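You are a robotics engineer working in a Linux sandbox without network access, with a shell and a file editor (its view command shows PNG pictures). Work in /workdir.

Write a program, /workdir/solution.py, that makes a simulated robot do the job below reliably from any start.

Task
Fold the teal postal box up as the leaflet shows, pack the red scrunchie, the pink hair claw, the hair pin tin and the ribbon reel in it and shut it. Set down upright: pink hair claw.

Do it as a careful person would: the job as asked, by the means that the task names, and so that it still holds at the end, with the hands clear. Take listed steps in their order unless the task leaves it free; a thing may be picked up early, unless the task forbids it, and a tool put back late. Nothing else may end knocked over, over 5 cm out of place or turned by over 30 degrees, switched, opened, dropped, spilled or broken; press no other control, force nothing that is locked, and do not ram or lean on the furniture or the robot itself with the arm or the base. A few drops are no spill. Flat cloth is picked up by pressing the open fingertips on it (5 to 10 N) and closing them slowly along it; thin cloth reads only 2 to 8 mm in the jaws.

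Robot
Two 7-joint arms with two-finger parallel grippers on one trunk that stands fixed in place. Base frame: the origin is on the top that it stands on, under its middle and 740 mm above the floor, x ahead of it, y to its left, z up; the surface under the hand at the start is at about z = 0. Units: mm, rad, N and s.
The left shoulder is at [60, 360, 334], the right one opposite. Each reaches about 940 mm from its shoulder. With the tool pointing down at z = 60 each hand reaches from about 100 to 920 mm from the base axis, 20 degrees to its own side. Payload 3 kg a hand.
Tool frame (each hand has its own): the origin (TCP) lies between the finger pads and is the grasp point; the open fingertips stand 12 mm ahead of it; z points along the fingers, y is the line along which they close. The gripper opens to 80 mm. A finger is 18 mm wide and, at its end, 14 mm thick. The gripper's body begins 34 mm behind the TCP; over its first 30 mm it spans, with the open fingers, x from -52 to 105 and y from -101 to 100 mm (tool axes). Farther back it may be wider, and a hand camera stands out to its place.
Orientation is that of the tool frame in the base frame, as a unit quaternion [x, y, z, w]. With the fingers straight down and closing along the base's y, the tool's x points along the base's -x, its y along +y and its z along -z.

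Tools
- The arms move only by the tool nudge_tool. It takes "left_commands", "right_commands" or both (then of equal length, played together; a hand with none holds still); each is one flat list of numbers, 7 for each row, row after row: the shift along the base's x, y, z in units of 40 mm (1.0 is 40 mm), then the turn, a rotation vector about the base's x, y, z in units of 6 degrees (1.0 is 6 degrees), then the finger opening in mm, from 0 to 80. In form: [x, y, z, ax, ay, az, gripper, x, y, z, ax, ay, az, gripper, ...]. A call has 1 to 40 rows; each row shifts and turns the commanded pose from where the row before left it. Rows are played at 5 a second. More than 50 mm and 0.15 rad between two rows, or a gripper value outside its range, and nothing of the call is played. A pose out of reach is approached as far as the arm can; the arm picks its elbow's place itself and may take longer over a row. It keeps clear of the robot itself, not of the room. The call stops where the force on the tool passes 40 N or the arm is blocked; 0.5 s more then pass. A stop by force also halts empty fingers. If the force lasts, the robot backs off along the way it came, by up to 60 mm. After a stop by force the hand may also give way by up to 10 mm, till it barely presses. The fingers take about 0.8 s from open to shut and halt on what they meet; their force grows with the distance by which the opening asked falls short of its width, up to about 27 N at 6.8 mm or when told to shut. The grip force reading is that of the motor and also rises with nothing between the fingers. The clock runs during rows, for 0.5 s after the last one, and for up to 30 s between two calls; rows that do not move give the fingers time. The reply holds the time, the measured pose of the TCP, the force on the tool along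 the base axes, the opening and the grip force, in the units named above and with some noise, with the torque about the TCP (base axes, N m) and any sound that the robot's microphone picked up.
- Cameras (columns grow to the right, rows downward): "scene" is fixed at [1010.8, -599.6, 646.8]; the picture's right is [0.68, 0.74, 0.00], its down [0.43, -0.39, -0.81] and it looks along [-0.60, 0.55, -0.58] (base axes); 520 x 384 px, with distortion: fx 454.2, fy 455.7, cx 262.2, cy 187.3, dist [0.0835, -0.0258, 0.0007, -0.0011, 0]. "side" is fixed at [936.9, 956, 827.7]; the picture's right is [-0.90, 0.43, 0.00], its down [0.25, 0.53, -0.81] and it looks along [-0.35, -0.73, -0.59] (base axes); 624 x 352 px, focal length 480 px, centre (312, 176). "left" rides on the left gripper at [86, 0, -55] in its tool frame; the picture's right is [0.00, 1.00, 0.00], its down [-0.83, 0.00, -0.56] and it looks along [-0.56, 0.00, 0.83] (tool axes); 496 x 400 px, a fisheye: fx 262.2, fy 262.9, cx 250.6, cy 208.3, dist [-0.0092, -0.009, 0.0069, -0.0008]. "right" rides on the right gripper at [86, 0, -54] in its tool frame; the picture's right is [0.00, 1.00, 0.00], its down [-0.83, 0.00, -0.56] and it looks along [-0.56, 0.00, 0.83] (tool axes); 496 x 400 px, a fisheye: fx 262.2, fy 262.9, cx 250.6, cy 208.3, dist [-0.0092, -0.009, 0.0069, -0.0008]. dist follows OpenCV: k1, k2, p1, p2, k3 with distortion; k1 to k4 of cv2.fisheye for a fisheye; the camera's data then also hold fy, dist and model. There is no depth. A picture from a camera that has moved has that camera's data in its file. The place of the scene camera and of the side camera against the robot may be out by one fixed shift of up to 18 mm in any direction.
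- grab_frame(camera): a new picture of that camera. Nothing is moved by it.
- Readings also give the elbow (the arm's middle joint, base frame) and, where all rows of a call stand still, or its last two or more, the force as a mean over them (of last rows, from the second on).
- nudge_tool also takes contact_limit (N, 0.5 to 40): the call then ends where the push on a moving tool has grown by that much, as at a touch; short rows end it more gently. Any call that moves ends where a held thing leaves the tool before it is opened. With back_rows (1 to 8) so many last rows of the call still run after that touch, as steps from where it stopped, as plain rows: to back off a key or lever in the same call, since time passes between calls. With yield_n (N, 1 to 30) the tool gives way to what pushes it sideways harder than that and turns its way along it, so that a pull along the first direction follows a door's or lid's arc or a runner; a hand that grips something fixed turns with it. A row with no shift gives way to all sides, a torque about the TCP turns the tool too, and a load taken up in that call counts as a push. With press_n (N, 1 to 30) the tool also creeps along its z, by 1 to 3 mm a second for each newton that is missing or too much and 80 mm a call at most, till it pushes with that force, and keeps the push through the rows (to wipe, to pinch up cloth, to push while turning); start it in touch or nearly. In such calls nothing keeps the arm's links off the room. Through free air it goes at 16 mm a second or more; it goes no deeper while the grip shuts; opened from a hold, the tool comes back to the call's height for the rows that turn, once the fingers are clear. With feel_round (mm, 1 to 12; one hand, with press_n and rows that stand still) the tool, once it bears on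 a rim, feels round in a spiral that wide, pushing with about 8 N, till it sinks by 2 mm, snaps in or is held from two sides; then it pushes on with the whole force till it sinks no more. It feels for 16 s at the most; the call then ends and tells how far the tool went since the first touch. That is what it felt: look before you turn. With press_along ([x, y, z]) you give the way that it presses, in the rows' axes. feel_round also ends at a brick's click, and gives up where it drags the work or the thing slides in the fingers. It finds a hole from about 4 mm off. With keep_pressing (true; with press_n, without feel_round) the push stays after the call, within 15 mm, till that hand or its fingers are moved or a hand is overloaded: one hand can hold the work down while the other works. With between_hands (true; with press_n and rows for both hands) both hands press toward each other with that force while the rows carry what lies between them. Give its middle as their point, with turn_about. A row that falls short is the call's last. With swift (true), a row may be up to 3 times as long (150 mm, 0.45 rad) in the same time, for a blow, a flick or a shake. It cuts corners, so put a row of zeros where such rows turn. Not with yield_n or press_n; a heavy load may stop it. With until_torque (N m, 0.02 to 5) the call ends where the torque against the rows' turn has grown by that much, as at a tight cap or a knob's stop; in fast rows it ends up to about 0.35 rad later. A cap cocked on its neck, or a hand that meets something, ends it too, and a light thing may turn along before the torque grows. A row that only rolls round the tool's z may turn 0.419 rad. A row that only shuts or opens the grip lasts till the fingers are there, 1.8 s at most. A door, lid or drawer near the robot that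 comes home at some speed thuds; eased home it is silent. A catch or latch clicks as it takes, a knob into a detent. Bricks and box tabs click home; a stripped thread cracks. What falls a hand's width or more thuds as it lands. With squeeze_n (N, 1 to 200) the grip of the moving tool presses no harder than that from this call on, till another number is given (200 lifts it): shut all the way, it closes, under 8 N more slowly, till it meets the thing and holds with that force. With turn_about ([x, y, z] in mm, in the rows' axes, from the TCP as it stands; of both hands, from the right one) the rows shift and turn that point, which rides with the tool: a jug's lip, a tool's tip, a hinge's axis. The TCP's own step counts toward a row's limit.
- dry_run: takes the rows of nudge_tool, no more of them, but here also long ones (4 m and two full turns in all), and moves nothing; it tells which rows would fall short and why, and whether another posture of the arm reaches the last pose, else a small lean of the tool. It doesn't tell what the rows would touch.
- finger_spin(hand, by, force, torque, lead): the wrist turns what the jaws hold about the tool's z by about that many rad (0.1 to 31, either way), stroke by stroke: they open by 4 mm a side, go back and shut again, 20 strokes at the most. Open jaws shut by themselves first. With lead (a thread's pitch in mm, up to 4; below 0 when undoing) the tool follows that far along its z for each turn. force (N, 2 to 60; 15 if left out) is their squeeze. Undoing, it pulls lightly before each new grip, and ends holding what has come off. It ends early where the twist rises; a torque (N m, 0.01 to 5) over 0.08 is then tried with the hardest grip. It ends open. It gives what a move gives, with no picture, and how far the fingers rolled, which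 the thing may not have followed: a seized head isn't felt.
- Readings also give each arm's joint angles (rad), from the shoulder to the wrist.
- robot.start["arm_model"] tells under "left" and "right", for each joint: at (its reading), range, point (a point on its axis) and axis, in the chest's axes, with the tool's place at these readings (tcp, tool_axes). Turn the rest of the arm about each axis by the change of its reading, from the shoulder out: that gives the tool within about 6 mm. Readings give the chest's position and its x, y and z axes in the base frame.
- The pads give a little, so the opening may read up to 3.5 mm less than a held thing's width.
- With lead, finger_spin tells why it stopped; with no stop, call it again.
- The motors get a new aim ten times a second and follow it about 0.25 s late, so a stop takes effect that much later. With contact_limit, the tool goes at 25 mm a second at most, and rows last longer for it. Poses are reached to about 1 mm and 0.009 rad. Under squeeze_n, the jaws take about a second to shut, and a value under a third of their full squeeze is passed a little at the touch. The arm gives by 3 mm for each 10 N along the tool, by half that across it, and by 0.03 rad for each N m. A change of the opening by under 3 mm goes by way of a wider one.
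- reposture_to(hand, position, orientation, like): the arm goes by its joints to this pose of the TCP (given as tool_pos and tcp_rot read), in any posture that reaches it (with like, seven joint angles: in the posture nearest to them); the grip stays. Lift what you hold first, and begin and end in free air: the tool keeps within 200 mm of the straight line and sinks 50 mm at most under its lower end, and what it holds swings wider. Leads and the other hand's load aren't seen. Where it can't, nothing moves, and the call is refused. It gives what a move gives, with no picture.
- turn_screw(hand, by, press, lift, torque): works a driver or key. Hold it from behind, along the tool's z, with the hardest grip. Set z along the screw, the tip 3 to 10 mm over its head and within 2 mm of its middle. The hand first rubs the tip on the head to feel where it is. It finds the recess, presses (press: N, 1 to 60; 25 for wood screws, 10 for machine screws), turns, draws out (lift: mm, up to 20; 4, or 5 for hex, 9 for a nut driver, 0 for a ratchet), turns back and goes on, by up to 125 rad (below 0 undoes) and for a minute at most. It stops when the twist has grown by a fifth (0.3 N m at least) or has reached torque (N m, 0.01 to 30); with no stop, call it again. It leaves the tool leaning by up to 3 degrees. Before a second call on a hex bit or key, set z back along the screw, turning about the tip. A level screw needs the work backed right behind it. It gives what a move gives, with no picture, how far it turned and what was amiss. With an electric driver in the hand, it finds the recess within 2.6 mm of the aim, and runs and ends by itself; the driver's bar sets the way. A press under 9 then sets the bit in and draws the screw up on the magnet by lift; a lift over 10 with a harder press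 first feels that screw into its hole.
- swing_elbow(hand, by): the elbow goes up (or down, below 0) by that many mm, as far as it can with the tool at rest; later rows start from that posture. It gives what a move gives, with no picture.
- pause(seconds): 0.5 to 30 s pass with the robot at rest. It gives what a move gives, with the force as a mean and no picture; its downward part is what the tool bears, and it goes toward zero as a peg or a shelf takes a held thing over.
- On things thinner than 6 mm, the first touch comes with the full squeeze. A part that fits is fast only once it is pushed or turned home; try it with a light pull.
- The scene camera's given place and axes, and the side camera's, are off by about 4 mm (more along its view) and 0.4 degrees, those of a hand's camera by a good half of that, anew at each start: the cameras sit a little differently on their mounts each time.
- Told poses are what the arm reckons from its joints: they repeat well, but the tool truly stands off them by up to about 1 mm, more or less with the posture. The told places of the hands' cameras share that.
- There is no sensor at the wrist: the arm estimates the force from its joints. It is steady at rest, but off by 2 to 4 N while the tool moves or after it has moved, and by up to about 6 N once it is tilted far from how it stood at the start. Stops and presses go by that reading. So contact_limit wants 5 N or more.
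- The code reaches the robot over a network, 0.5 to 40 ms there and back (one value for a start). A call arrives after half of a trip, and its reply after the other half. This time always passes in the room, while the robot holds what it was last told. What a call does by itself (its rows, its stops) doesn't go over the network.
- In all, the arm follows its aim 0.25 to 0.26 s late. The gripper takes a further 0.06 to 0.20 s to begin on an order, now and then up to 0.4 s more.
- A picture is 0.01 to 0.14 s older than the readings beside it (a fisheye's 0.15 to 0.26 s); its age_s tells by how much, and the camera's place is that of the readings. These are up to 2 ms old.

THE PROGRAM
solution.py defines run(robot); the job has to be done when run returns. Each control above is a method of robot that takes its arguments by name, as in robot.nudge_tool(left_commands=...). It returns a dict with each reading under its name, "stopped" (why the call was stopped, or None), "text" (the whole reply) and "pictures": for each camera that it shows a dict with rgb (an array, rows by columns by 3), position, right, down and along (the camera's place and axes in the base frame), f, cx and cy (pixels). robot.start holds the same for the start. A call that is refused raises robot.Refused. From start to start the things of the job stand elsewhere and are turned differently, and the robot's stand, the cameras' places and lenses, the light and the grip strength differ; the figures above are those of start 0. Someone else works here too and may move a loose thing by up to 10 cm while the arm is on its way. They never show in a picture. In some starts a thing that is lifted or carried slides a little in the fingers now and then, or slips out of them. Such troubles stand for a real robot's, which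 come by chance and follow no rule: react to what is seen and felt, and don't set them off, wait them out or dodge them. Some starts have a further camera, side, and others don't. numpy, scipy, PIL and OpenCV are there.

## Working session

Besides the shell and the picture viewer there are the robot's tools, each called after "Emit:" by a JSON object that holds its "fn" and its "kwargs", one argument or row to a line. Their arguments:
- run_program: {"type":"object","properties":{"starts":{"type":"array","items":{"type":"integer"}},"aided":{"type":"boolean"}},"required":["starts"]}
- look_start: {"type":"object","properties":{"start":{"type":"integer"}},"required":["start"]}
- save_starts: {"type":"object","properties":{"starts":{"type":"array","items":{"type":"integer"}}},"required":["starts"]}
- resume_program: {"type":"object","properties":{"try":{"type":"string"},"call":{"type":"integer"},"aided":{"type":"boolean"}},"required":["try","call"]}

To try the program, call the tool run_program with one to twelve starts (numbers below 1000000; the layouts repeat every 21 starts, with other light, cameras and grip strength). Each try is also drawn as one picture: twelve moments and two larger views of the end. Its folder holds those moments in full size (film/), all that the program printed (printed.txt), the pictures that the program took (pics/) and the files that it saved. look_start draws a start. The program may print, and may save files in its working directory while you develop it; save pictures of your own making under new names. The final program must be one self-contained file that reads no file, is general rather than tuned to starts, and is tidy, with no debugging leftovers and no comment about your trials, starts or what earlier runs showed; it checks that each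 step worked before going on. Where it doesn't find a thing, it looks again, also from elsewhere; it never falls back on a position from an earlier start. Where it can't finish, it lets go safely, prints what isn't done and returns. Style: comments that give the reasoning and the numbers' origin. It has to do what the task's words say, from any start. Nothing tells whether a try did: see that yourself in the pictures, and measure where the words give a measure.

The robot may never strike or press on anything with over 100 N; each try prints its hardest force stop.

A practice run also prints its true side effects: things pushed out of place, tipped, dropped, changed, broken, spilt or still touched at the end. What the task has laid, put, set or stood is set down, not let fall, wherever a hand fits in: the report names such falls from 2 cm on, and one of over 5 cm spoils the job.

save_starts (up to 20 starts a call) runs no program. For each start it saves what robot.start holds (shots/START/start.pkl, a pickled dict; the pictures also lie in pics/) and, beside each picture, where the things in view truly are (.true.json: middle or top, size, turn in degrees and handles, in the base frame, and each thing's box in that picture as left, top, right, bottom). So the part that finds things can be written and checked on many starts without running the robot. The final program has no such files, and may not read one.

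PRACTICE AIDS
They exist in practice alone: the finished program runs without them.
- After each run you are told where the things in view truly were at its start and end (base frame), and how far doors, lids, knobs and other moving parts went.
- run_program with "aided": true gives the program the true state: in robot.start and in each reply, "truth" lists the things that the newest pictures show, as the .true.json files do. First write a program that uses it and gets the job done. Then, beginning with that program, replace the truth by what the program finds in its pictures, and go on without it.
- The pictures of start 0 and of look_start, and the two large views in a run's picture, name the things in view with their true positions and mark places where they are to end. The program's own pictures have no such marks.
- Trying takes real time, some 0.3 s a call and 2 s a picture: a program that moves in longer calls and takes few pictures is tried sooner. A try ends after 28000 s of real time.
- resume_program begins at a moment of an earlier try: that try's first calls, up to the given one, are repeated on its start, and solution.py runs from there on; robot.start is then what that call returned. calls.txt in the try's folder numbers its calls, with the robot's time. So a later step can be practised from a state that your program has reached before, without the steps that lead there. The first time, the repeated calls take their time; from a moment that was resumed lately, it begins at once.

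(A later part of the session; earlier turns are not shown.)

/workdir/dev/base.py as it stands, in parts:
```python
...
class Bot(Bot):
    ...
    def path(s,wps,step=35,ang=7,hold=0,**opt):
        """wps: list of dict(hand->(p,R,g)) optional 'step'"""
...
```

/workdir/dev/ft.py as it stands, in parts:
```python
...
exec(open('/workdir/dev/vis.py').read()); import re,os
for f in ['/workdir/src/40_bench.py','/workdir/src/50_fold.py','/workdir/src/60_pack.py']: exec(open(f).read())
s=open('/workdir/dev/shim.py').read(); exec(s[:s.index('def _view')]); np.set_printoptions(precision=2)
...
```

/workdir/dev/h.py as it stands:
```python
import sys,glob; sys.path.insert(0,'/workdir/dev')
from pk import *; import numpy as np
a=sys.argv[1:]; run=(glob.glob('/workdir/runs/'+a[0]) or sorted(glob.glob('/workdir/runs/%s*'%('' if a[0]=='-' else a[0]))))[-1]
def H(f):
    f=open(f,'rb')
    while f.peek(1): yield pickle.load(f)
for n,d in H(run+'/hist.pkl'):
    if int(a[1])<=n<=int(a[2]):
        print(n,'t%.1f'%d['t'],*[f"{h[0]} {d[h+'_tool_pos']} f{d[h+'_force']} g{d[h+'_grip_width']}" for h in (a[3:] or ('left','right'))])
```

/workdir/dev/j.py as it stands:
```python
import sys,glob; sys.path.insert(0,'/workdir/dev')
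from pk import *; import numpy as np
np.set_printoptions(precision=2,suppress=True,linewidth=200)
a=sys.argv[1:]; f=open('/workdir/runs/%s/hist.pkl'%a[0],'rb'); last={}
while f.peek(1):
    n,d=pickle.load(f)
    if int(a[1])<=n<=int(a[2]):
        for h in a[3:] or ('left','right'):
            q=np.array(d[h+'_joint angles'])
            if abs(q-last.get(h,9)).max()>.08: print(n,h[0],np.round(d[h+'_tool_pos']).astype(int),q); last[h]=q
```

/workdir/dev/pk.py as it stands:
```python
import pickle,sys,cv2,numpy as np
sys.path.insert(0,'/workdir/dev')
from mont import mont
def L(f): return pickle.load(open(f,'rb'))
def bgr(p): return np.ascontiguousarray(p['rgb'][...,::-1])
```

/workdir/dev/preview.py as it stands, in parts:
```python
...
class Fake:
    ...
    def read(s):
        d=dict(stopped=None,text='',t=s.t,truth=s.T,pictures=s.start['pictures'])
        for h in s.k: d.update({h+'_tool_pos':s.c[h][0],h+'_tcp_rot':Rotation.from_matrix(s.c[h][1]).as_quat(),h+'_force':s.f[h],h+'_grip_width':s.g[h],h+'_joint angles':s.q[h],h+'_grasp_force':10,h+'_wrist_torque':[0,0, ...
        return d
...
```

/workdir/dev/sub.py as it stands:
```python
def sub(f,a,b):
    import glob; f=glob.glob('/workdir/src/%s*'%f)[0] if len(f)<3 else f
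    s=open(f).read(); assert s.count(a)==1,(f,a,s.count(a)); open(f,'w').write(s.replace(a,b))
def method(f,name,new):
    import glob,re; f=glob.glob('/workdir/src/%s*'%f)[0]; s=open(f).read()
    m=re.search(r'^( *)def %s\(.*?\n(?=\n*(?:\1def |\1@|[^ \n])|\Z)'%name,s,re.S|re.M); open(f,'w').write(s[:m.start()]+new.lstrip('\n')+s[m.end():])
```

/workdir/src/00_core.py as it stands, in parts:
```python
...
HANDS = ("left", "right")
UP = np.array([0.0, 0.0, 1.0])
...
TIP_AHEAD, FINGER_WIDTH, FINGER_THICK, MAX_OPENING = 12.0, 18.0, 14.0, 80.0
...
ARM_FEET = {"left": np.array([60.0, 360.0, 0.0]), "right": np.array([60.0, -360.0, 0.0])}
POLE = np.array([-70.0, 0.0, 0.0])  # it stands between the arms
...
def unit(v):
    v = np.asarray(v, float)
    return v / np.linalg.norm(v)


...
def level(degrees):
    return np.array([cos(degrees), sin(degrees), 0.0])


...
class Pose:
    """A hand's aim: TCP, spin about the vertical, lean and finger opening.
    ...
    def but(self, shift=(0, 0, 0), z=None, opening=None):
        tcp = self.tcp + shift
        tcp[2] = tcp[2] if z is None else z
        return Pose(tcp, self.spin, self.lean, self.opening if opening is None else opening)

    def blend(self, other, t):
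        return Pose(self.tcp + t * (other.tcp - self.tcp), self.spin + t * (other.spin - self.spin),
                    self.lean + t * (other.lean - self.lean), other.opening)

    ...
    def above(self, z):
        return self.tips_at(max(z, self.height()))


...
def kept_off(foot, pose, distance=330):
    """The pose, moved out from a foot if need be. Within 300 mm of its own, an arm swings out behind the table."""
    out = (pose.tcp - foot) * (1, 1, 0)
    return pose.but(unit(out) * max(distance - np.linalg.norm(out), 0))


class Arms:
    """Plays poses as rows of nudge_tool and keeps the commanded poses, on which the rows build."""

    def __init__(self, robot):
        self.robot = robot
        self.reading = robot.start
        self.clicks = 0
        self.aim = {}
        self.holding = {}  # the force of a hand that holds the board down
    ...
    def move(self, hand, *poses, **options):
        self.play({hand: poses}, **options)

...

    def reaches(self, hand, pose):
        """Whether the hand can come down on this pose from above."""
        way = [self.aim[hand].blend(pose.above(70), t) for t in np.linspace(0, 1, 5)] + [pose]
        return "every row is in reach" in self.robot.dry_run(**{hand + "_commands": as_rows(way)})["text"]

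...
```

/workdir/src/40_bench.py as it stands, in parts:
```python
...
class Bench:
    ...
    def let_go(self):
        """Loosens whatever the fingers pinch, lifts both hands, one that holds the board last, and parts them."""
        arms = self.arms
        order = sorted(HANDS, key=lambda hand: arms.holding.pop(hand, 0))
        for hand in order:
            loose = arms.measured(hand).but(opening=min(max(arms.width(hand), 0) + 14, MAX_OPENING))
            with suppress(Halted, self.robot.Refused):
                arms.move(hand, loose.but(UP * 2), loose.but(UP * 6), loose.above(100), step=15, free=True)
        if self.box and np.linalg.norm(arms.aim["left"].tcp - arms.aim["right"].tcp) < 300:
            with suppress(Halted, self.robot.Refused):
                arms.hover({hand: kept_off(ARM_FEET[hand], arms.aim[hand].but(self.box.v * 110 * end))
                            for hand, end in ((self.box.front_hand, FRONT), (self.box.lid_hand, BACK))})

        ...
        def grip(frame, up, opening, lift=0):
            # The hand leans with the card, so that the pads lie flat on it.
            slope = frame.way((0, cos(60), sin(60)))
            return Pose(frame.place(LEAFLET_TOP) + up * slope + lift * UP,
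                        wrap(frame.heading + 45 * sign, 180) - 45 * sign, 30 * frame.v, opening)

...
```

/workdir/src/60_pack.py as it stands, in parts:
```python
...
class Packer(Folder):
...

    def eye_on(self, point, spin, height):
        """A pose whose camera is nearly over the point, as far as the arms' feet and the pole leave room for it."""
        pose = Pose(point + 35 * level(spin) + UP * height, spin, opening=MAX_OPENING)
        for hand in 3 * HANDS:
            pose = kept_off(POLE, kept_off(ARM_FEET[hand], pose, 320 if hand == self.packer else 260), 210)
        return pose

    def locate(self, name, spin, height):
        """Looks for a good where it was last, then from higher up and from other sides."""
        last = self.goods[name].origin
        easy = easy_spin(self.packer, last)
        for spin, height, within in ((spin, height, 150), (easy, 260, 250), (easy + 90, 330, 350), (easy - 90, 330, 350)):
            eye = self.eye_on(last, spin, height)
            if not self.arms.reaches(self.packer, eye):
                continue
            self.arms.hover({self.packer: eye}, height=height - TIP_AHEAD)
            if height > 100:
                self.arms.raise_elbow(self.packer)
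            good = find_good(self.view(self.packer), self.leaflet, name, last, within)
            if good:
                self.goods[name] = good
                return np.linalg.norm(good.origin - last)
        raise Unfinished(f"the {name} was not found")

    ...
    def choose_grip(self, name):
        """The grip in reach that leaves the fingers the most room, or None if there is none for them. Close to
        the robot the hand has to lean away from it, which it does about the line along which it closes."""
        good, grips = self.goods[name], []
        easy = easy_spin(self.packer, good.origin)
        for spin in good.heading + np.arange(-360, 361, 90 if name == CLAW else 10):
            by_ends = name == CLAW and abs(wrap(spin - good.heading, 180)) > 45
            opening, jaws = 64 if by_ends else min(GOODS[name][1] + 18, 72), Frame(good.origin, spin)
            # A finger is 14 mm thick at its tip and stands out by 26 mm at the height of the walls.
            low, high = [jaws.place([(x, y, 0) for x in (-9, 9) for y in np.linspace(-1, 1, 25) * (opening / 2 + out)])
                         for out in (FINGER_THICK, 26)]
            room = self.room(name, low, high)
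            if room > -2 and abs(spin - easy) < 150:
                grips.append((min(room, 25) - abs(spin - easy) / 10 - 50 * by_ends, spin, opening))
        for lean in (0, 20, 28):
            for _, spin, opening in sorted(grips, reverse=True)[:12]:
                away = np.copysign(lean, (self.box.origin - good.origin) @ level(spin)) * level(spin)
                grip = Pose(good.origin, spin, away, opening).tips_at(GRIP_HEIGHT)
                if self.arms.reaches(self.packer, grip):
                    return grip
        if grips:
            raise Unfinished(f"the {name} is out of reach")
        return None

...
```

```bash
cd /workdir && python3 - <<'E'
import sys; sys.path.insert(0,'dev')
from sub import *
sub('00','''class Arms:''','''def clear_of_robot(hand, pose):
    """The pose, moved out from the feet and the pole far enough for the hand to rise and turn there."""
    for each in 3 * HANDS:
        pose = kept_off(POLE, kept_off(ARM_FEET[each], pose, 320 if each == hand else 260), 210)
    return pose


class Arms:''')
sub('40','''                arms.move(hand, loose.but(UP * 2), loose.but(UP * 6), loose.above(100), step=15, free=True)
''','''                arms.move(hand, loose.but(UP * 2), loose.but(UP * 6), loose.above(80),
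                          clear_of_robot(hand, loose.above(100)), step=15, free=True)
''')
s=open('src/60_pack.py').read(); a=s.index('    def eye_on'); b=s.index('    def locate'); open('src/60_pack.py','w').write(s[:a]+s[b:])
sub('60','''            eye = self.eye_on(last, spin, height)
''','''            # The camera stands 86 mm beside the fingers, so with them beyond the good it is nearly over it.
            eye = clear_of_robot(self.packer, Pose(last + 35 * level(spin) + UP * height, spin, opening=MAX_OPENING))
''')
sub('60','''        for lean in (0, 20, 28):''','''        for lean in (0, 12, 20, 28):''')
sub('60','''                if self.arms.reaches(self.packer, grip):
''','''                # The arm keeps a little further from the pole than a dry run tells.
                if self.arms.reaches(self.packer, grip, grip.but(10 * unit(POLE - good.origin))):
''')
sub('00','''    def reaches(self, hand, pose):
        """Whether the hand can come down on this pose from above."""
        way = [self.aim[hand].blend(pose.above(70), t) for t in np.linspace(0, 1, 5)] + [pose]
''','''    def reaches(self, hand, *poses):
        """Whether the hand can come down from above and go through these poses."""
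        way = [*[self.aim[hand].blend(poses[0].above(70), t) for t in np.linspace(0, 1, 5)], *poses]
''')
E
grep -E "^#|STOP|PRINT" runs/100_start61/log.txt | cut -c1-110 | sed -n '8,20p'; python3 dev/h.py 100_start61 128 150 | cut -c1-150
```

```text
#95 t198 glance:fold_ears 0.96 box 485 -64 47.2 err -2.2 1.3 0.2  
  STOP 104 stopped in row 6 (left hand): the force on the tool passed its limit at 40 N 
#110 t239 look:fold_ears 0.98 box 485 -66 47.0 err -1.7 1.8 0.1 ear 83/79 ear 84/79 
#113 t247 glance:fold_ears 0.78 box 484 -73 45.0 err -7.5 -2.5 -1.9  
#128 t307 look:fold_ears 0.98 box 481 -68 49.2 err 1.0 2.1 0.2 ear 88/84 ear 91/88 
#131 t318 glance:roll_front 0.82 box 478 -71 49.7 err -2.7 2.4 0.7  
PRINT rolling the front wall: the board has slid away
#145 t343 look:insist 0.96 box 481 -73 49.2 err -1.5 1.8 0.1  
#149 t353 glance:roll_front 0.83 box 480 -73 49.6 err -2.0 1.8 0.5  
#166 t379 glance:roll_front 0.91 box 483 -74 49.3 err 0.9 2.1 -0.0 inner 15/10 
PRINT rolling the front wall: the arm can: row 1 (row 1: the arm would meet the other arm; short by 20.0 mm an
#185 t413 look:insist 0.77 box 481 -75 49.5 err -0.6 1.3 0.3  
#189 t424 glance:roll_front 0.67 box 482 -77 49.2 err -1.6 -1.4 -0.1  
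129 t311.9 l [454.5, -47.3, 264.3] f[0.0, -0.2, -1.5] g80.0 r [681.2, -173.1, 96.8] f[0.6, 0.7, 0.7] g0.0
130 t318.0 l [420.9, -26.8, 97.9] f[0.8, 0.3, -0.3] g80.0 r [681.3, -173.1, 96.9] f[1.5, 1.1, -0.2] g0.0
132 t319.4 l [421.5, -26.8, 16.9] f[0.4, 0.6, 1.5] g80.0 r [681.3, -173.2, 96.9] f[0.8, 1.3, 0.0] g0.0
133 t320.7 l [421.7, -26.9, 15.5] f[-0.4, 1.8, 6.4] g80.0 r [681.3, -173.1, 96.9] f[1.1, 1.5, 0.4] g0.0
134 t322.6 l [423.0, -29.0, 15.2] f[-2.9, 8.3, 19.0] g80.0 r [681.3, -173.1, 97.1] f[1.2, 1.5, 0.5] g0.0
135 t323.8 l [423.1, -29.2, 15.2] f[-3.0, 8.0, 19.5] g80.0 r [679.5, -173.4, 15.1] f[0.8, 2.0, -0.6] g0.0
136 t326.1 l [423.2, -29.4, 15.2] f[-2.3, 7.2, 18.5] g80.0 r [679.6, -174.3, 14.4] f[-1.8, 3.0, 7.7] g0.0
137 t327.4 l [423.2, -29.5, 15.2] f[-1.9, 7.0, 18.6] g80.0 r [679.7, -174.6, 15.4] f[1.3, 0.6, -0.8] g0.0
138 t328.7 l [423.5, -29.8, 15.3] f[-1.9, 6.9, 18.6] g80.0 r [668.6, -166.0, 15.6] f[0.4, 1.2, 1.1] g0.0
139 t330.0 l [423.5, -29.8, 15.3] f[-1.7, 6.4, 18.4] g80.0 r [653.4, -152.6, 15.7] f[0.3, -0.3, 1.8] g0.0
140 t332.4 l [423.5, -29.9, 15.3] f[-1.5, 6.4, 18.7] g80.0 r [653.3, -153.1, 112.1] f[-0.6, 0.0, -0.2] g14.1
141 t334.7 l [421.8, -29.9, 103.9] f[1.1, -1.1, -0.5] g80.0 r [653.3, -152.9, 111.7] f[0.7, -0.1, -0.8] g14.1
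142 t336.4 l [338.8, 40.8, 103.7] f[0.6, 0.5, 0.0] g80.0 r [737.0, -224.0, 111.8] f[0.9, -0.4, -0.7] g14.1
143 t339.7 l [387.9, 332.6, 142.3] f[0.5, -0.9, 0.2] g80.0 r [447.2, -46.3, 263.9] f[0.7, 0.9, -1.4] g79.4
144 t343.3 l [388.1, 332.2, 142.3] f[0.8, 0.4, 0.5] g80.0 r [446.9, -46.1, 264.4] f[0.8, 0.6, 0.5] g79.4
146 t347.8 l [389.4, 331.1, 142.4] f[-0.2, 1.2, 0.1] g80.0 r [725.7, -309.8, 141.2] f[0.7, -0.3, 0.0] g79.4
147 t349.9 l [389.3, 331.3, 142.4] f[-0.2, 0.3, 0.4] g80.0 r [680.3, -178.1, 97.5] f[-0.3, -0.2, -0.4] g0.0
148 t353.2 l [420.7, -32.9, 96.7] f[-0.1, 1.7, 0.9] g80.0 r [680.2, -178.6, 97.3] f[0.4, 0.3, -0.3] g0.0
150 t354.4 l [421.0, -31.4, 17.5] f[1.3, -1.8, 0.7] g80.0 r [680.3, -178.3, 97.4] f[0.6, -0.1, 0.3] g0.0
```

```bash
cd /workdir && for s in 107 105 104 100; do echo == $s; grep -E "^#|STOP|PRINT" runs/100_start$s/log.txt | grep -E "side|wing|STOP.*limit|tow|ears" | sed -E 's/ err [^ ]+ [^ ]+ [^ ]+//; s/ t[0-9]+//; s/stopped in //; s/the force.*limit//' | cut -c1-70 | paste - - | head -16; done
```

```text
== 107
  STOP 46 row 5 (right hand):  at 40 N 	#73 glance:raise_side 0.97 box 482 -51 -179.2 side 0/0 
#90 glance:raise_side 0.97 box 478 -49 -178.6 side 37/38 	#97 look:raise_side 0.96 box 481 -51 -178.7 side 85/85 
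#101 glance:raise_side 0.90 box 481 -52 -178.7 side 0/-0 	  STOP 114 row 4 (left hand):  at 40 N 
#120 glance:raise_side 1.00 box 496 -52 -176.6 side 27/25 	#127 look:raise_side 0.96 box 495 -51 -176.4 side 82/83 
#130 glance:fold_ears 0.89 box 494 -52 -176.7  	#143 look:fold_ears 0.97 box 495 -52 -175.7 ear 84/79 ear 84/79 
#146 glance:fold_ears 0.84 box 493 -49 -175.6  	#161 look:fold_ears 0.97 box 494 -51 -176.5 ear 91/87 ear 84/86 
#227 look:tow 0.87 box 485 31 -179.9  	#231 glance:fold_wing 0.94 box 484 28 -179.6 wing 0/0 
#243 glance:fold_over 0.80 box 489 27 -179.7 wing 13/14 	#252 look:fold_wing 0.82 box 487 30 -179.9 wing 95/96 
#256 glance:fold_wing 0.86 box 485 27 -179.7 wing 0/0 	#278 glance:fold_over 0.79 box 484 22 179.9 wing 24/24 
#288 look:fold_wing 0.86 box 486 26 179.5 wing 97/93 	
== 105
#102 glance:raise_side 0.99 box 512 30 2.8 side 0/0 	#119 glance:raise_side 0.93 box 508 27 2.2 side 33/35 
#126 look:raise_side 0.98 box 511 31 1.9 side 84/84 	#130 glance:raise_side 0.93 box 510 29 1.7 side 1/-0 
#147 glance:raise_side 0.98 box 514 33 1.0 side 30/28 	#155 look:raise_side 0.99 box 511 34 0.9 side 83/83 
#158 glance:fold_ears 0.94 box 512 34 1.0  	  STOP 163 row 6 (left hand):  at 40 N 
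#173 look:fold_ears 0.99 box 513 34 0.3 ear 84/79 ear 84/79 	#176 glance:fold_ears 0.88 box 511 33 -0.1  
  STOP 181 row 6 (right hand):  at 40 N 	#193 look:fold_ears 0.99 box 510 36 1.2 ear 86/86 ear 88/87 
#253 look:tow 0.78 box 520 -46 3.6  	#257 glance:fold_wing 0.89 box 521 -41 3.4 wing 0/0 
#274 glance:fold_over 0.85 box 525 -41 3.4 wing 31/30 	#283 look:fold_wing 0.85 box 523 -45 3.9 wing 95/94 
#287 glance:fold_wing 0.87 box 520 -44 3.5 wing 0/1 	#304 glance:fold_over 0.90 box 522 -42 4.0 wing 30/30 
#313 look:fold_wing 0.71 box 522 -44 4.6 wing 96/94 	
== 104
#52 glance:raise_side 0.98 box 487 -50 179.3 side 0/0 	PRINT raising the far side: the board has slid away
#78 glance:raise_side 0.99 box 484 -49 179.8 side 36/37 	#88 look:raise_side 0.98 box 484 -50 -179.9 side 83/83 
#92 glance:raise_side 0.93 box 484 -50 -179.8 side 0/-0 	  STOP 99 row 4 (right hand):  at 40 N 
PRINT raising the near side: row 4 (right hand):  at 40 N (the reading	#109 glance:raise_side 0.99 box 484 -50 -179.8 side 0/0 
  STOP 114 row 9 (right hand):  at 40 N 	#128 glance:raise_side 0.99 box 496 -53 -178.2 side 26/23 
#136 look:raise_side 0.98 box 495 -52 -177.9 side 81/82 	#139 glance:fold_ears 0.96 box 495 -51 -178.1  
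#152 look:fold_ears 0.97 box 495 -52 -177.6 ear 84/79 ear 88/79 	#155 glance:fold_ears 0.88 box 495 -48 -177.4  
#170 look:fold_ears 0.99 box 494 -50 -178.0 ear 90/86 ear 88/86 	#227 look:tow 0.88 box 487 31 -179.8  
#231 glance:fold_wing 0.81 box 487 29 -179.6 wing 0/0 	#243 glance:fold_over 0.90 box 492 28 -179.7 wing 18/17 
#253 look:fold_wing 0.84 box 488 30 -179.8 wing 94/94 	#257 glance:fold_wing 0.91 box 489 30 -179.8 wing 0/0 
#274 glance:fold_over 0.81 box 490 26 179.6 wing 29/27 	#283 look:fold_wing 0.76 box 488 29 179.1 wing 97/94 
== 100
#58 glance:raise_side 0.97 box 424 -46 -179.3 side 0/0 	PRINT raising the far side: the board has slid away
  STOP 78 row 2 (right hand):  at 40 N 	#85 glance:raise_side 0.97 box 420 -46 -179.2 side 36/38 
#95 look:raise_side 0.98 box 422 -49 -178.9 side 83/83 	#99 glance:raise_side 0.94 box 421 -47 -178.8 side 0/0 
#116 glance:raise_side 1.00 box 428 -51 -177.7 side 27/24 	#124 look:raise_side 1.00 box 426 -50 -177.4 side 83/83 
#127 glance:fold_ears 0.92 box 426 -50 -177.6  	#140 look:fold_ears 0.98 box 428 -51 -176.8 ear 84/79 ear 84/79 
#143 glance:fold_ears 0.93 box 426 -51 -177.0  	  STOP 148 row 6 (left hand):  at 40 N 
#160 look:fold_ears 0.96 box 427 -53 -177.7 ear 91/86 ear 84/86 	#221 look:tow 0.87 box 429 28 179.7  
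#225 glance:fold_wing 0.79 box 429 27 -179.7 wing 0/0 	#242 glance:fold_over 0.82 box 436 26 179.8 wing 25/26 
#252 look:fold_wing 0.84 box 431 28 179.5 wing 95/96 	#256 glance:fold_wing 0.94 box 431 28 179.6 wing 0/0 
#273 glance:fold_over 0.86 box 428 25 179.4 wing 25/25 	#283 look:fold_wing 0.82 box 430 26 178.6 wing 97/93 
```

```bash
cd /workdir && python3 dev/j.py 100_start61 148 182; echo; grep -E "roll_front" runs/100_start103/log.txt runs/093_start61/log.txt| cut -c1-110; python3 dev/j.py 100_start103 140 160; cat dev/two.py | head -40; cat dev/near.py
```

```text
148 l [421 -33  97] [ 0.64  0.37  0.18  2.28 -0.13  0.51  1.78]
148 r [ 680 -179   97] [-0.26  0.72  0.6   1.81 -0.56  0.78 -3.36]
150 l [421 -31  18] [ 0.68  0.56  0.12  2.24 -0.19  0.35  1.82]
153 r [ 682 -179   15] [-0.2   0.89  0.52  1.74 -0.64  0.69 -3.34]
158 r [ 662 -162   57] [-0.21  0.77  0.56  1.84 -0.62  0.7  -3.3 ]
160 r [ 681 -178   13] [-0.2   0.89  0.52  1.75 -0.65  0.68 -3.33]
163 r [ 654 -154   53] [-0.22  0.77  0.57  1.87 -0.63  0.69 -3.28]
164 r [ 680 -176   40] [-0.22  0.84  0.55  1.77 -0.63  0.72 -3.34]
165 r [ 682 -178   87] [-0.26  0.75  0.6   1.8  -0.59  0.78 -3.36]
167 r [ 684 -180   13] [-0.2   0.9   0.52  1.74 -0.66  0.69 -3.32]
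168 r [ 607 -113   69] [-0.38  0.85  0.79  1.87 -0.36  0.85 -3.46]
169 r [580 -90  65] [-0.44  0.92  0.88  1.88 -0.34  0.89 -3.45]
170 l [412 -14  70] [ 0.33  0.43  0.44  2.33 -0.41  0.45  0.39]
175 r [578 -88  38] [-0.13  0.73  0.59  2.02 -0.7   0.6  -3.05]
180 l [422 -21 112] [ 0.2   0.37  0.59  2.29 -0.39  0.57  0.38]
181 r [578 -88 113] [-0.34  0.63  0.83  2.06 -0.68  0.73 -3.07]
182 l [339  50 112] [ 0.09  0.1   0.72  2.67 -0.18  0.4   0.26]
182 r [ 661 -159  113] [-0.4   0.74  0.78  1.86 -0.67  0.82 -3.27]

runs/100_start103/log.txt:#117 t287 glance:roll_front 0.93 box 484 -59 47.7 err 1.0 2.8 -0.3  
runs/100_start103/log.txt:#144 t329 glance:roll_front 0.91 box 486 -62 48.2 err 1.3 1.2 -0.2 inner 27/32 
runs/093_start61/log.txt:#129 t315 glance:roll_front 0.99 box 481 -66 47.4 err -0.2 2.4 0.1  
runs/093_start61/log.txt:#146 t341 glance:roll_front 0.91 box 483 -68 47.4 err 0.6 1.7 -0.1 inner 15/12 
140 l [428 -22  15] [ 0.76  0.56  0.04  2.24 -0.05  0.34  1.68]
140 r [ 676 -165   20] [-0.35  0.98  0.72  1.74 -0.88  0.78 -3.16]
141 r [ 644 -136   49] [-0.35  0.88  0.77  1.85 -0.86  0.78 -3.09]
142 r [ 680 -168   42] [-0.37  0.94  0.74  1.74 -0.84  0.81 -3.18]
146 r [ 610 -104   70] [-0.49  0.98  0.94  1.83 -0.57  0.91 -3.3 ]
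148 l [416  -1  71] [ 0.43  0.4   0.33  2.35 -0.32  0.43  0.29]
153 r [581 -78  37] [-0.24  0.82  0.73  1.97 -0.87  0.69 -2.94]
156 l [430 -13  18] [ 0.49  0.57  0.25  2.25 -0.38  0.36  0.33]
import sys,glob,json; sys.path.insert(0,'/workdir/dev')
from pk import *; from kin import *
for _f in sorted(glob.glob('/workdir/src/[0-8]*.py')): exec(compile(open(_f).read(),_f,'exec'))
np.set_printoptions(precision=2,suppress=True,linewidth=200)
st=L('/workdir/shots/0/start.pkl'); K={h:Kin(st,h) for h in HANDS}
import kin
def solve(h,poses,j3):
    kin.J3=j3; q=K[h].q0.copy(); t,R=K[h].fk(q)[:2]; a=Pose(t,0)
    for b in poses:
        for s in np.linspace(0,1,12)[1:]:
            p=a.blend(b,s); q,e=K[h].ik(q,p.tcp,p.axes)
        a=b
    return q,Body(K[h],q,b.opening),e
def gap(a,b): return min(a.sd(b.X),b.sd(a.X))
def wrists(a,b): return (np.linalg.norm(a.S[:,None,:3]-b.S[:,:3],axis=2)-a.S[:,3:]-b.S[:,3]).min()
import sys,glob; sys.path.insert(0,'/workdir/dev')
from pk import *; from kin import *
np.set_printoptions(precision=2,suppress=True,linewidth=200)
a=sys.argv[1:]; run=(glob.glob('/workdir/runs/'+a[0]) or sorted(glob.glob('/workdir/runs/%s*'%a[0])))[-1]
def H(f):
    f=open(f,'rb')
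    while f.peek(1): yield pickle.load(f)
st=L('/workdir/shots/0/start.pkl'); K={h:Kin(st,h) for h in('left','right')}
for n,d in H(run+'/hist.pkl'):
    if str(n) in a[1:]:
        B={h:Body(K[h],np.array(d[h+'_joint angles']),d[h+'_grip_width']) for h in K}
        l,r=B['left'],B['right']; D=np.linalg.norm(l.X[:,None,:3]-r.X[:,:3],axis=2)-l.X[:,3:]-r.X[:,3]; i,j=np.unravel_index(D.argmin(),D.shape)
        print(n,'arms %.0f'%D.min(),l.X[i].round(),r.X[j].round(),'self %.0f %.0f'%(l.selfd(),r.selfd()),'xmax',[(b.M[(b.M[:,0]+b.M[:,3]).argmax()]).round() for b in(l,r)])
        print('  ',d['left_joint angles'],d['right_joint angles']); print('  ',[x[:300] for x in d['text'].split('\n') if 'short' in x or 'stopped' in x or 'leant' in x])
```

```bash
cd /workdir && ls && wc -l src/* && cat tmp/body && cat dev/mk && cat src/00_core.py
```

```text
__pycache__
dev
log.txt
pics
runs
shots
solution.py
src
start0
tmp
  263 src/00_core.py
  113 src/10_model.py
  227 src/20_vision.py
   77 src/30_goods.py
  257 src/40_bench.py
  440 src/50_fold.py
  189 src/60_pack.py
   48 src/80_run.py
 1614 total
    job.robot.strict=False; t0=time.time()
    try:
        for s in plan(job):
            job.insist(*s)
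            if job.robot.bad>25: return
    except Unfinished as e: print('FAILED',e)
    snap(job,'scene'); note(job,'end real %d'%(time.time()-t0),True)
cd /workdir; cat src/[0-8]*.py dev/shim.py dev/head.py - > solution.py; python3 -m py_compile solution.py
"""Folds the postal box as its leaflet shows, packs the four goods in it and shuts it.

Everything is found with the two hand cameras: the box by fitting a model of its panels to the edges of the teal
board, the goods by their colours and shapes. One hand holds the board while the other folds. Each step ends with a
look or a feel, and is tried again if it has not worked. Lengths are in mm, angles in degrees, forces in N.
"""
import re
from contextlib import suppress

import cv2
import numpy as np
from scipy import ndimage
from scipy.spatial.transform import Rotation

HANDS = ("left", "right")
UP = np.array([0.0, 0.0, 1.0])
FINGERS_DOWN = np.diag([-1.0, 1.0, -1.0])
TIP_AHEAD, FINGER_WIDTH, FINGER_THICK, MAX_OPENING = 12.0, 18.0, 14.0, 80.0
MAX_ROWS = 40
ARM_FEET = {"left": np.array([60.0, 360.0, 0.0]), "right": np.array([60.0, -360.0, 0.0])}
POLE = np.array([-70.0, 0.0, 0.0])  # it stands between the arms
CAMERA = np.array([86.0, 0.0, -55.0])


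class Halted(Exception):
    """A step was broken off on its way and may be tried again."""


class OutOfReach(Halted):
    """An arm fell short of its aim without touching anything."""


class Unfinished(Exception):
    """A step did not work and cannot be mended."""


def unit(v):
    v = np.asarray(v, float)
    return v / np.linalg.norm(v)


def turn(axis, degrees):
    return Rotation.from_rotvec(unit(axis) * np.radians(degrees)).as_matrix()


def sin(degrees):
    return np.sin(np.radians(degrees))


def cos(degrees):
    return np.cos(np.radians(degrees))


def level(degrees):
    return np.array([cos(degrees), sin(degrees), 0.0])


def bearing(v):
    return float(np.degrees(np.arctan2(v[1], v[0])))


def wrap(degrees, period=360.0):
    return (degrees + period / 2) % period - period / 2


class Pose:
    """A hand's aim: TCP, spin about the vertical, lean and finger opening.

    Spin 0 has the camera toward the robot. It is never wrapped, so blending two poses turns the wrist the way
    that its last joint allows. The lean is a level vector, in degrees, toward where the wrist tips.
    """

    def __init__(self, tcp, spin, lean=(0, 0), opening=0.0):
        self.tcp = np.array(tcp, float)
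        self.spin = float(spin)
        self.lean = np.array(lean[:2], float)
        self.opening = float(opening)
        tip = Rotation.from_rotvec(np.radians([-self.lean[1], self.lean[0], 0]))
        self.axes = tip.as_matrix() @ turn(UP, self.spin) @ FINGERS_DOWN

    @staticmethod
    def from_axes(tcp, axes, near_spin, opening):
        back = -axes[:, 2]
        aside = np.hypot(back[0], back[1])
        lean = back[:2] / max(aside, 1e-9) * np.degrees(np.arctan2(aside, back[2]))
        rest = Pose(tcp, 0, lean).axes.T @ axes
        return Pose(tcp, near_spin + wrap(-bearing(rest[:, 0]) - near_spin), lean, opening)

    @staticmethod
    def for_camera(place, spin, lean=30):
        """Puts the hand's camera at this place; at a lean of 34 degrees it looks straight down."""
        pose = Pose((0, 0, 0), spin, lean * level(spin), MAX_OPENING)
        return pose.but(place - pose.axes @ CAMERA)

    def but(self, shift=(0, 0, 0), z=None, opening=None):
        tcp = self.tcp + shift
        tcp[2] = tcp[2] if z is None else z
        return Pose(tcp, self.spin, self.lean, self.opening if opening is None else opening)

    def blend(self, other, t):
        return Pose(self.tcp + t * (other.tcp - self.tcp), self.spin + t * (other.spin - self.spin),
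                    self.lean + t * (other.lean - self.lean), other.opening)

    def tip_corners(self):
        side = self.opening / 2 + FINGER_THICK
        corners = [(x * FINGER_WIDTH / 2, y * side, TIP_AHEAD) for x in (-1, 1) for y in (-1, 1)]
        return self.tcp + np.array(corners) @ self.axes.T

    def height(self):
        return self.tip_corners()[:, 2].min()

    def tips_at(self, z):
        """The same pose with the lowest corner of the fingertips at this height."""
        return self.but(UP * (z - self.height()))

    def above(self, z):
        return self.tips_at(max(z, self.height()))


def as_rows(poses):
    """The commands that lead through these poses: shifts in units of 40 mm, turns in units of 6 degrees."""
    return [float(x) for a, b in zip(poses, poses[1:])
            for x in (*(b.tcp - a.tcp) / 40, *Rotation.from_matrix(b.axes @ a.axes.T).as_rotvec(degrees=True) / 6,
                      b.opening)]


def easy_spin(hand, point):
    """The spin at which the wrist's last joint is in the middle of its range, 164 degrees either way."""
    return bearing(point - ARM_FEET[hand]) + (45 if hand == "right" else -45)


def kept_off(foot, pose, distance=330):
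    """The pose, moved out from a foot if need be. Within 300 mm of its own, an arm swings out behind the table."""
    out = (pose.tcp - foot) * (1, 1, 0)
    return pose.but(unit(out) * max(distance - np.linalg.norm(out), 0))


def clear_of_robot(hand, pose):
    """The pose, moved out from the feet and the pole far enough for the hand to rise and turn there."""
    for each in 3 * HANDS:
        pose = kept_off(POLE, kept_off(ARM_FEET[each], pose, 320 if each == hand else 260), 210)
    return pose


class Arms:
    """Plays poses as rows of nudge_tool and keeps the commanded poses, on which the rows build."""

    def __init__(self, robot):
        self.robot = robot
        self.reading = robot.start
        self.clicks = 0
        self.aim = {}
        self.holding = {}  # the force of a hand that holds the board down
        for hand in HANDS:
            self.aim[hand] = Pose((0, 0, 0), 0, opening=np.clip(self.reading[hand + "_grip_width"], 0, MAX_OPENING))
            self.aim[hand] = self.measured(hand)

    def measured(self, hand):
        axes = Rotation.from_quat(self.reading[hand + "_tcp_rot"]).as_matrix()
        # The three joints that stand about upright tell on which of its turns the wrist is; the arms are mirrored.
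        joints = np.degrees(self.reading[hand + "_joint angles"]) * (1 if hand == "right" else -1)
        return Pose.from_axes(self.reading[hand + "_tool_pos"], axes, joints[0] + joints[2] - joints[6],
                              self.aim[hand].opening)

    def force(self, hand):
        return np.array(self.reading[hand + "_force"])

    def width(self, hand):
        return self.reading[hand + "_grip_width"]

    def play(self, paths, step=35.0, settle=0, free=False, carrying=False, restarts=4, **options):
        """Moves each hand through its poses (lists of equal length), step mm a row, then rests for settle rows.

        After a press the commanded pose lies deeper than the measured one, by an amount that is not told. A move
        that ends in free air says so with free, and the two are then taken to be the same again.
        """
        rows = {hand: [self.aim[hand]] for hand in paths}
        for goals in zip(*paths.values()):
            legs = [(rows[hand][-1], goal) for hand, goal in zip(paths, goals)]
            # 7 degrees a row stay under the 0.15 rad that a row may turn.
            count = max(max(np.linalg.norm(b.tcp - a.tcp) / step,
                            np.hypot(b.spin - a.spin, np.linalg.norm(b.lean - a.lean)) / 7.0, 1) for a, b in legs)
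            count = int(np.ceil(count - 1e-6))
            for hand, (a, b) in zip(paths, legs):
                rows[hand] += [a.blend(b, (i + 1) / count) for i in range(count)]
        for poses in rows.values():
            poses += poses[-1:] * settle
        commands = {hand + "_commands": as_rows(poses[:MAX_ROWS + 1]) for hand, poses in rows.items()}
        self.reading = self.robot.nudge_tool(**commands, **options)
        self.clicks += (self.reading.get("heard") or "").count("click")

        # A row that falls short ends the call too, but only the text tells of it.
        ended = re.search(r"(?:stopped in|the arm can:) row (\d+).*", self.reading["text"])
        played = int(ended[1]) if ended else MAX_ROWS
        for hand, poses in rows.items():
            self.aim[hand] = poses[:played + 1][-1]
            self.holding.pop(hand, None)
        stopped, halted = self.reading["stopped"], ended and not (restarts > 0 and self.harmless(ended[0], carrying))
        for hand in HANDS:
            if stopped or hand in rows and (ended or free or "press_n" in options):
                self.aim[hand] = self.measured(hand)
        if halted:
            raise (Halted if stopped else OutOfReach)(ended[0])
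        # A stop takes the push off a hand that holds the board down, and so does dodging the other arm.
        for hand, force in list(self.holding.items()):
            if stopped or self.force(hand)[2] < force / 3:
                self.aim[hand] = self.measured(hand)
                self.press(hand, force, settle=6, restarts=restarts - 1)
                self.holding[hand] = force
        if stopped:
            played -= 1
        elif ended and "press_n" in options:
            return
        rest = {hand: poses[played + 1:] for hand, poses in rows.items()}
        if any(rest.values()):
            self.play(rest, step, 0, free, carrying, restarts - bool(ended), **options)

    def harmless(self, report, carrying):
        """Whether a call that has ended early may be taken up again."""
        short = re.search(r"short by ([\d.]+) mm and ([\d.]+) rad", report)
        if short:
            return float(short[1]) < 8 and float(short[2]) < 0.05
        if "left the tool" in report:
            return not carrying
        # Fingertips that slip on the board give a jolt of force. A hand that has run into something lags its aim:
        # 40 N bend the arm by 6 mm or more.
        hand = HANDS["right hand" in report]
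        return np.linalg.norm(self.measured(hand).tcp - self.aim[hand].tcp) < 4

    def move(self, hand, *poses, **options):
        self.play({hand: poses}, **options)

    def press(self, hand, force, along=-UP, *poses, settle=4, **options):
        """Pushes with this force, where the hand stands or on its way through the poses."""
        self.move(hand, *(poses or [self.aim[hand]]), settle=settle, press_n=force,
                  press_along=[float(x) for x in along], **options)

    def reaches(self, hand, *poses):
        """Whether the hand can come down from above and go through these poses."""
        way = [*[self.aim[hand].blend(poses[0].above(70), t) for t in np.linspace(0, 1, 5)], *poses]
        return "every row is in reach" in self.robot.dry_run(**{hand + "_commands": as_rows(way)})["text"]

    def hover(self, goals, height=85):
        """Goes up, then over to above the goals, round the arms' feet. The walls of the box are 52 mm high."""
        ends = {hand: (self.aim[hand].above(height), goal.above(height)) for hand, goal in goals.items()}
        legs = 1 + int(max(np.linalg.norm(b.tcp - a.tcp) for a, b in ends.values()) / 105)
        self.play({hand: [a, *[kept_off(ARM_FEET[hand], a.blend(b, i / legs)) for i in range(1, legs)], b]
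                   for hand, (a, b) in ends.items()}, free=True, settle=1)

    def raise_elbow(self, hand, beyond=0.8):
        """An elbow sinks outward as its arm dodges the other one, and does not come back by itself. The third
        joint tells by how many rad it has."""
        joints, pose = self.reading[hand + "_joint angles"], self.aim[hand]
        if abs(joints[2]) < beyond:
            return
        swing, spin = np.radians([bearing(pose.tcp - ARM_FEET[hand]), pose.spin]) * (1 if hand == "right" else -1)
        upright = [swing - 0.4, joints[1] * np.cos(joints[2]), 0.4, joints[3], 0, joints[5], swing - spin]
        try:
            self.reading = self.robot.reposture_to(hand=hand, position=pose.tcp.tolist(), like=list(map(float, upright)),
                                                   orientation=Rotation.from_matrix(pose.axes).as_quat().tolist())
            self.aim[hand] = self.measured(hand)
        except self.robot.Refused:
            pass  # There is no room for it here; the arm works on as it is.
```

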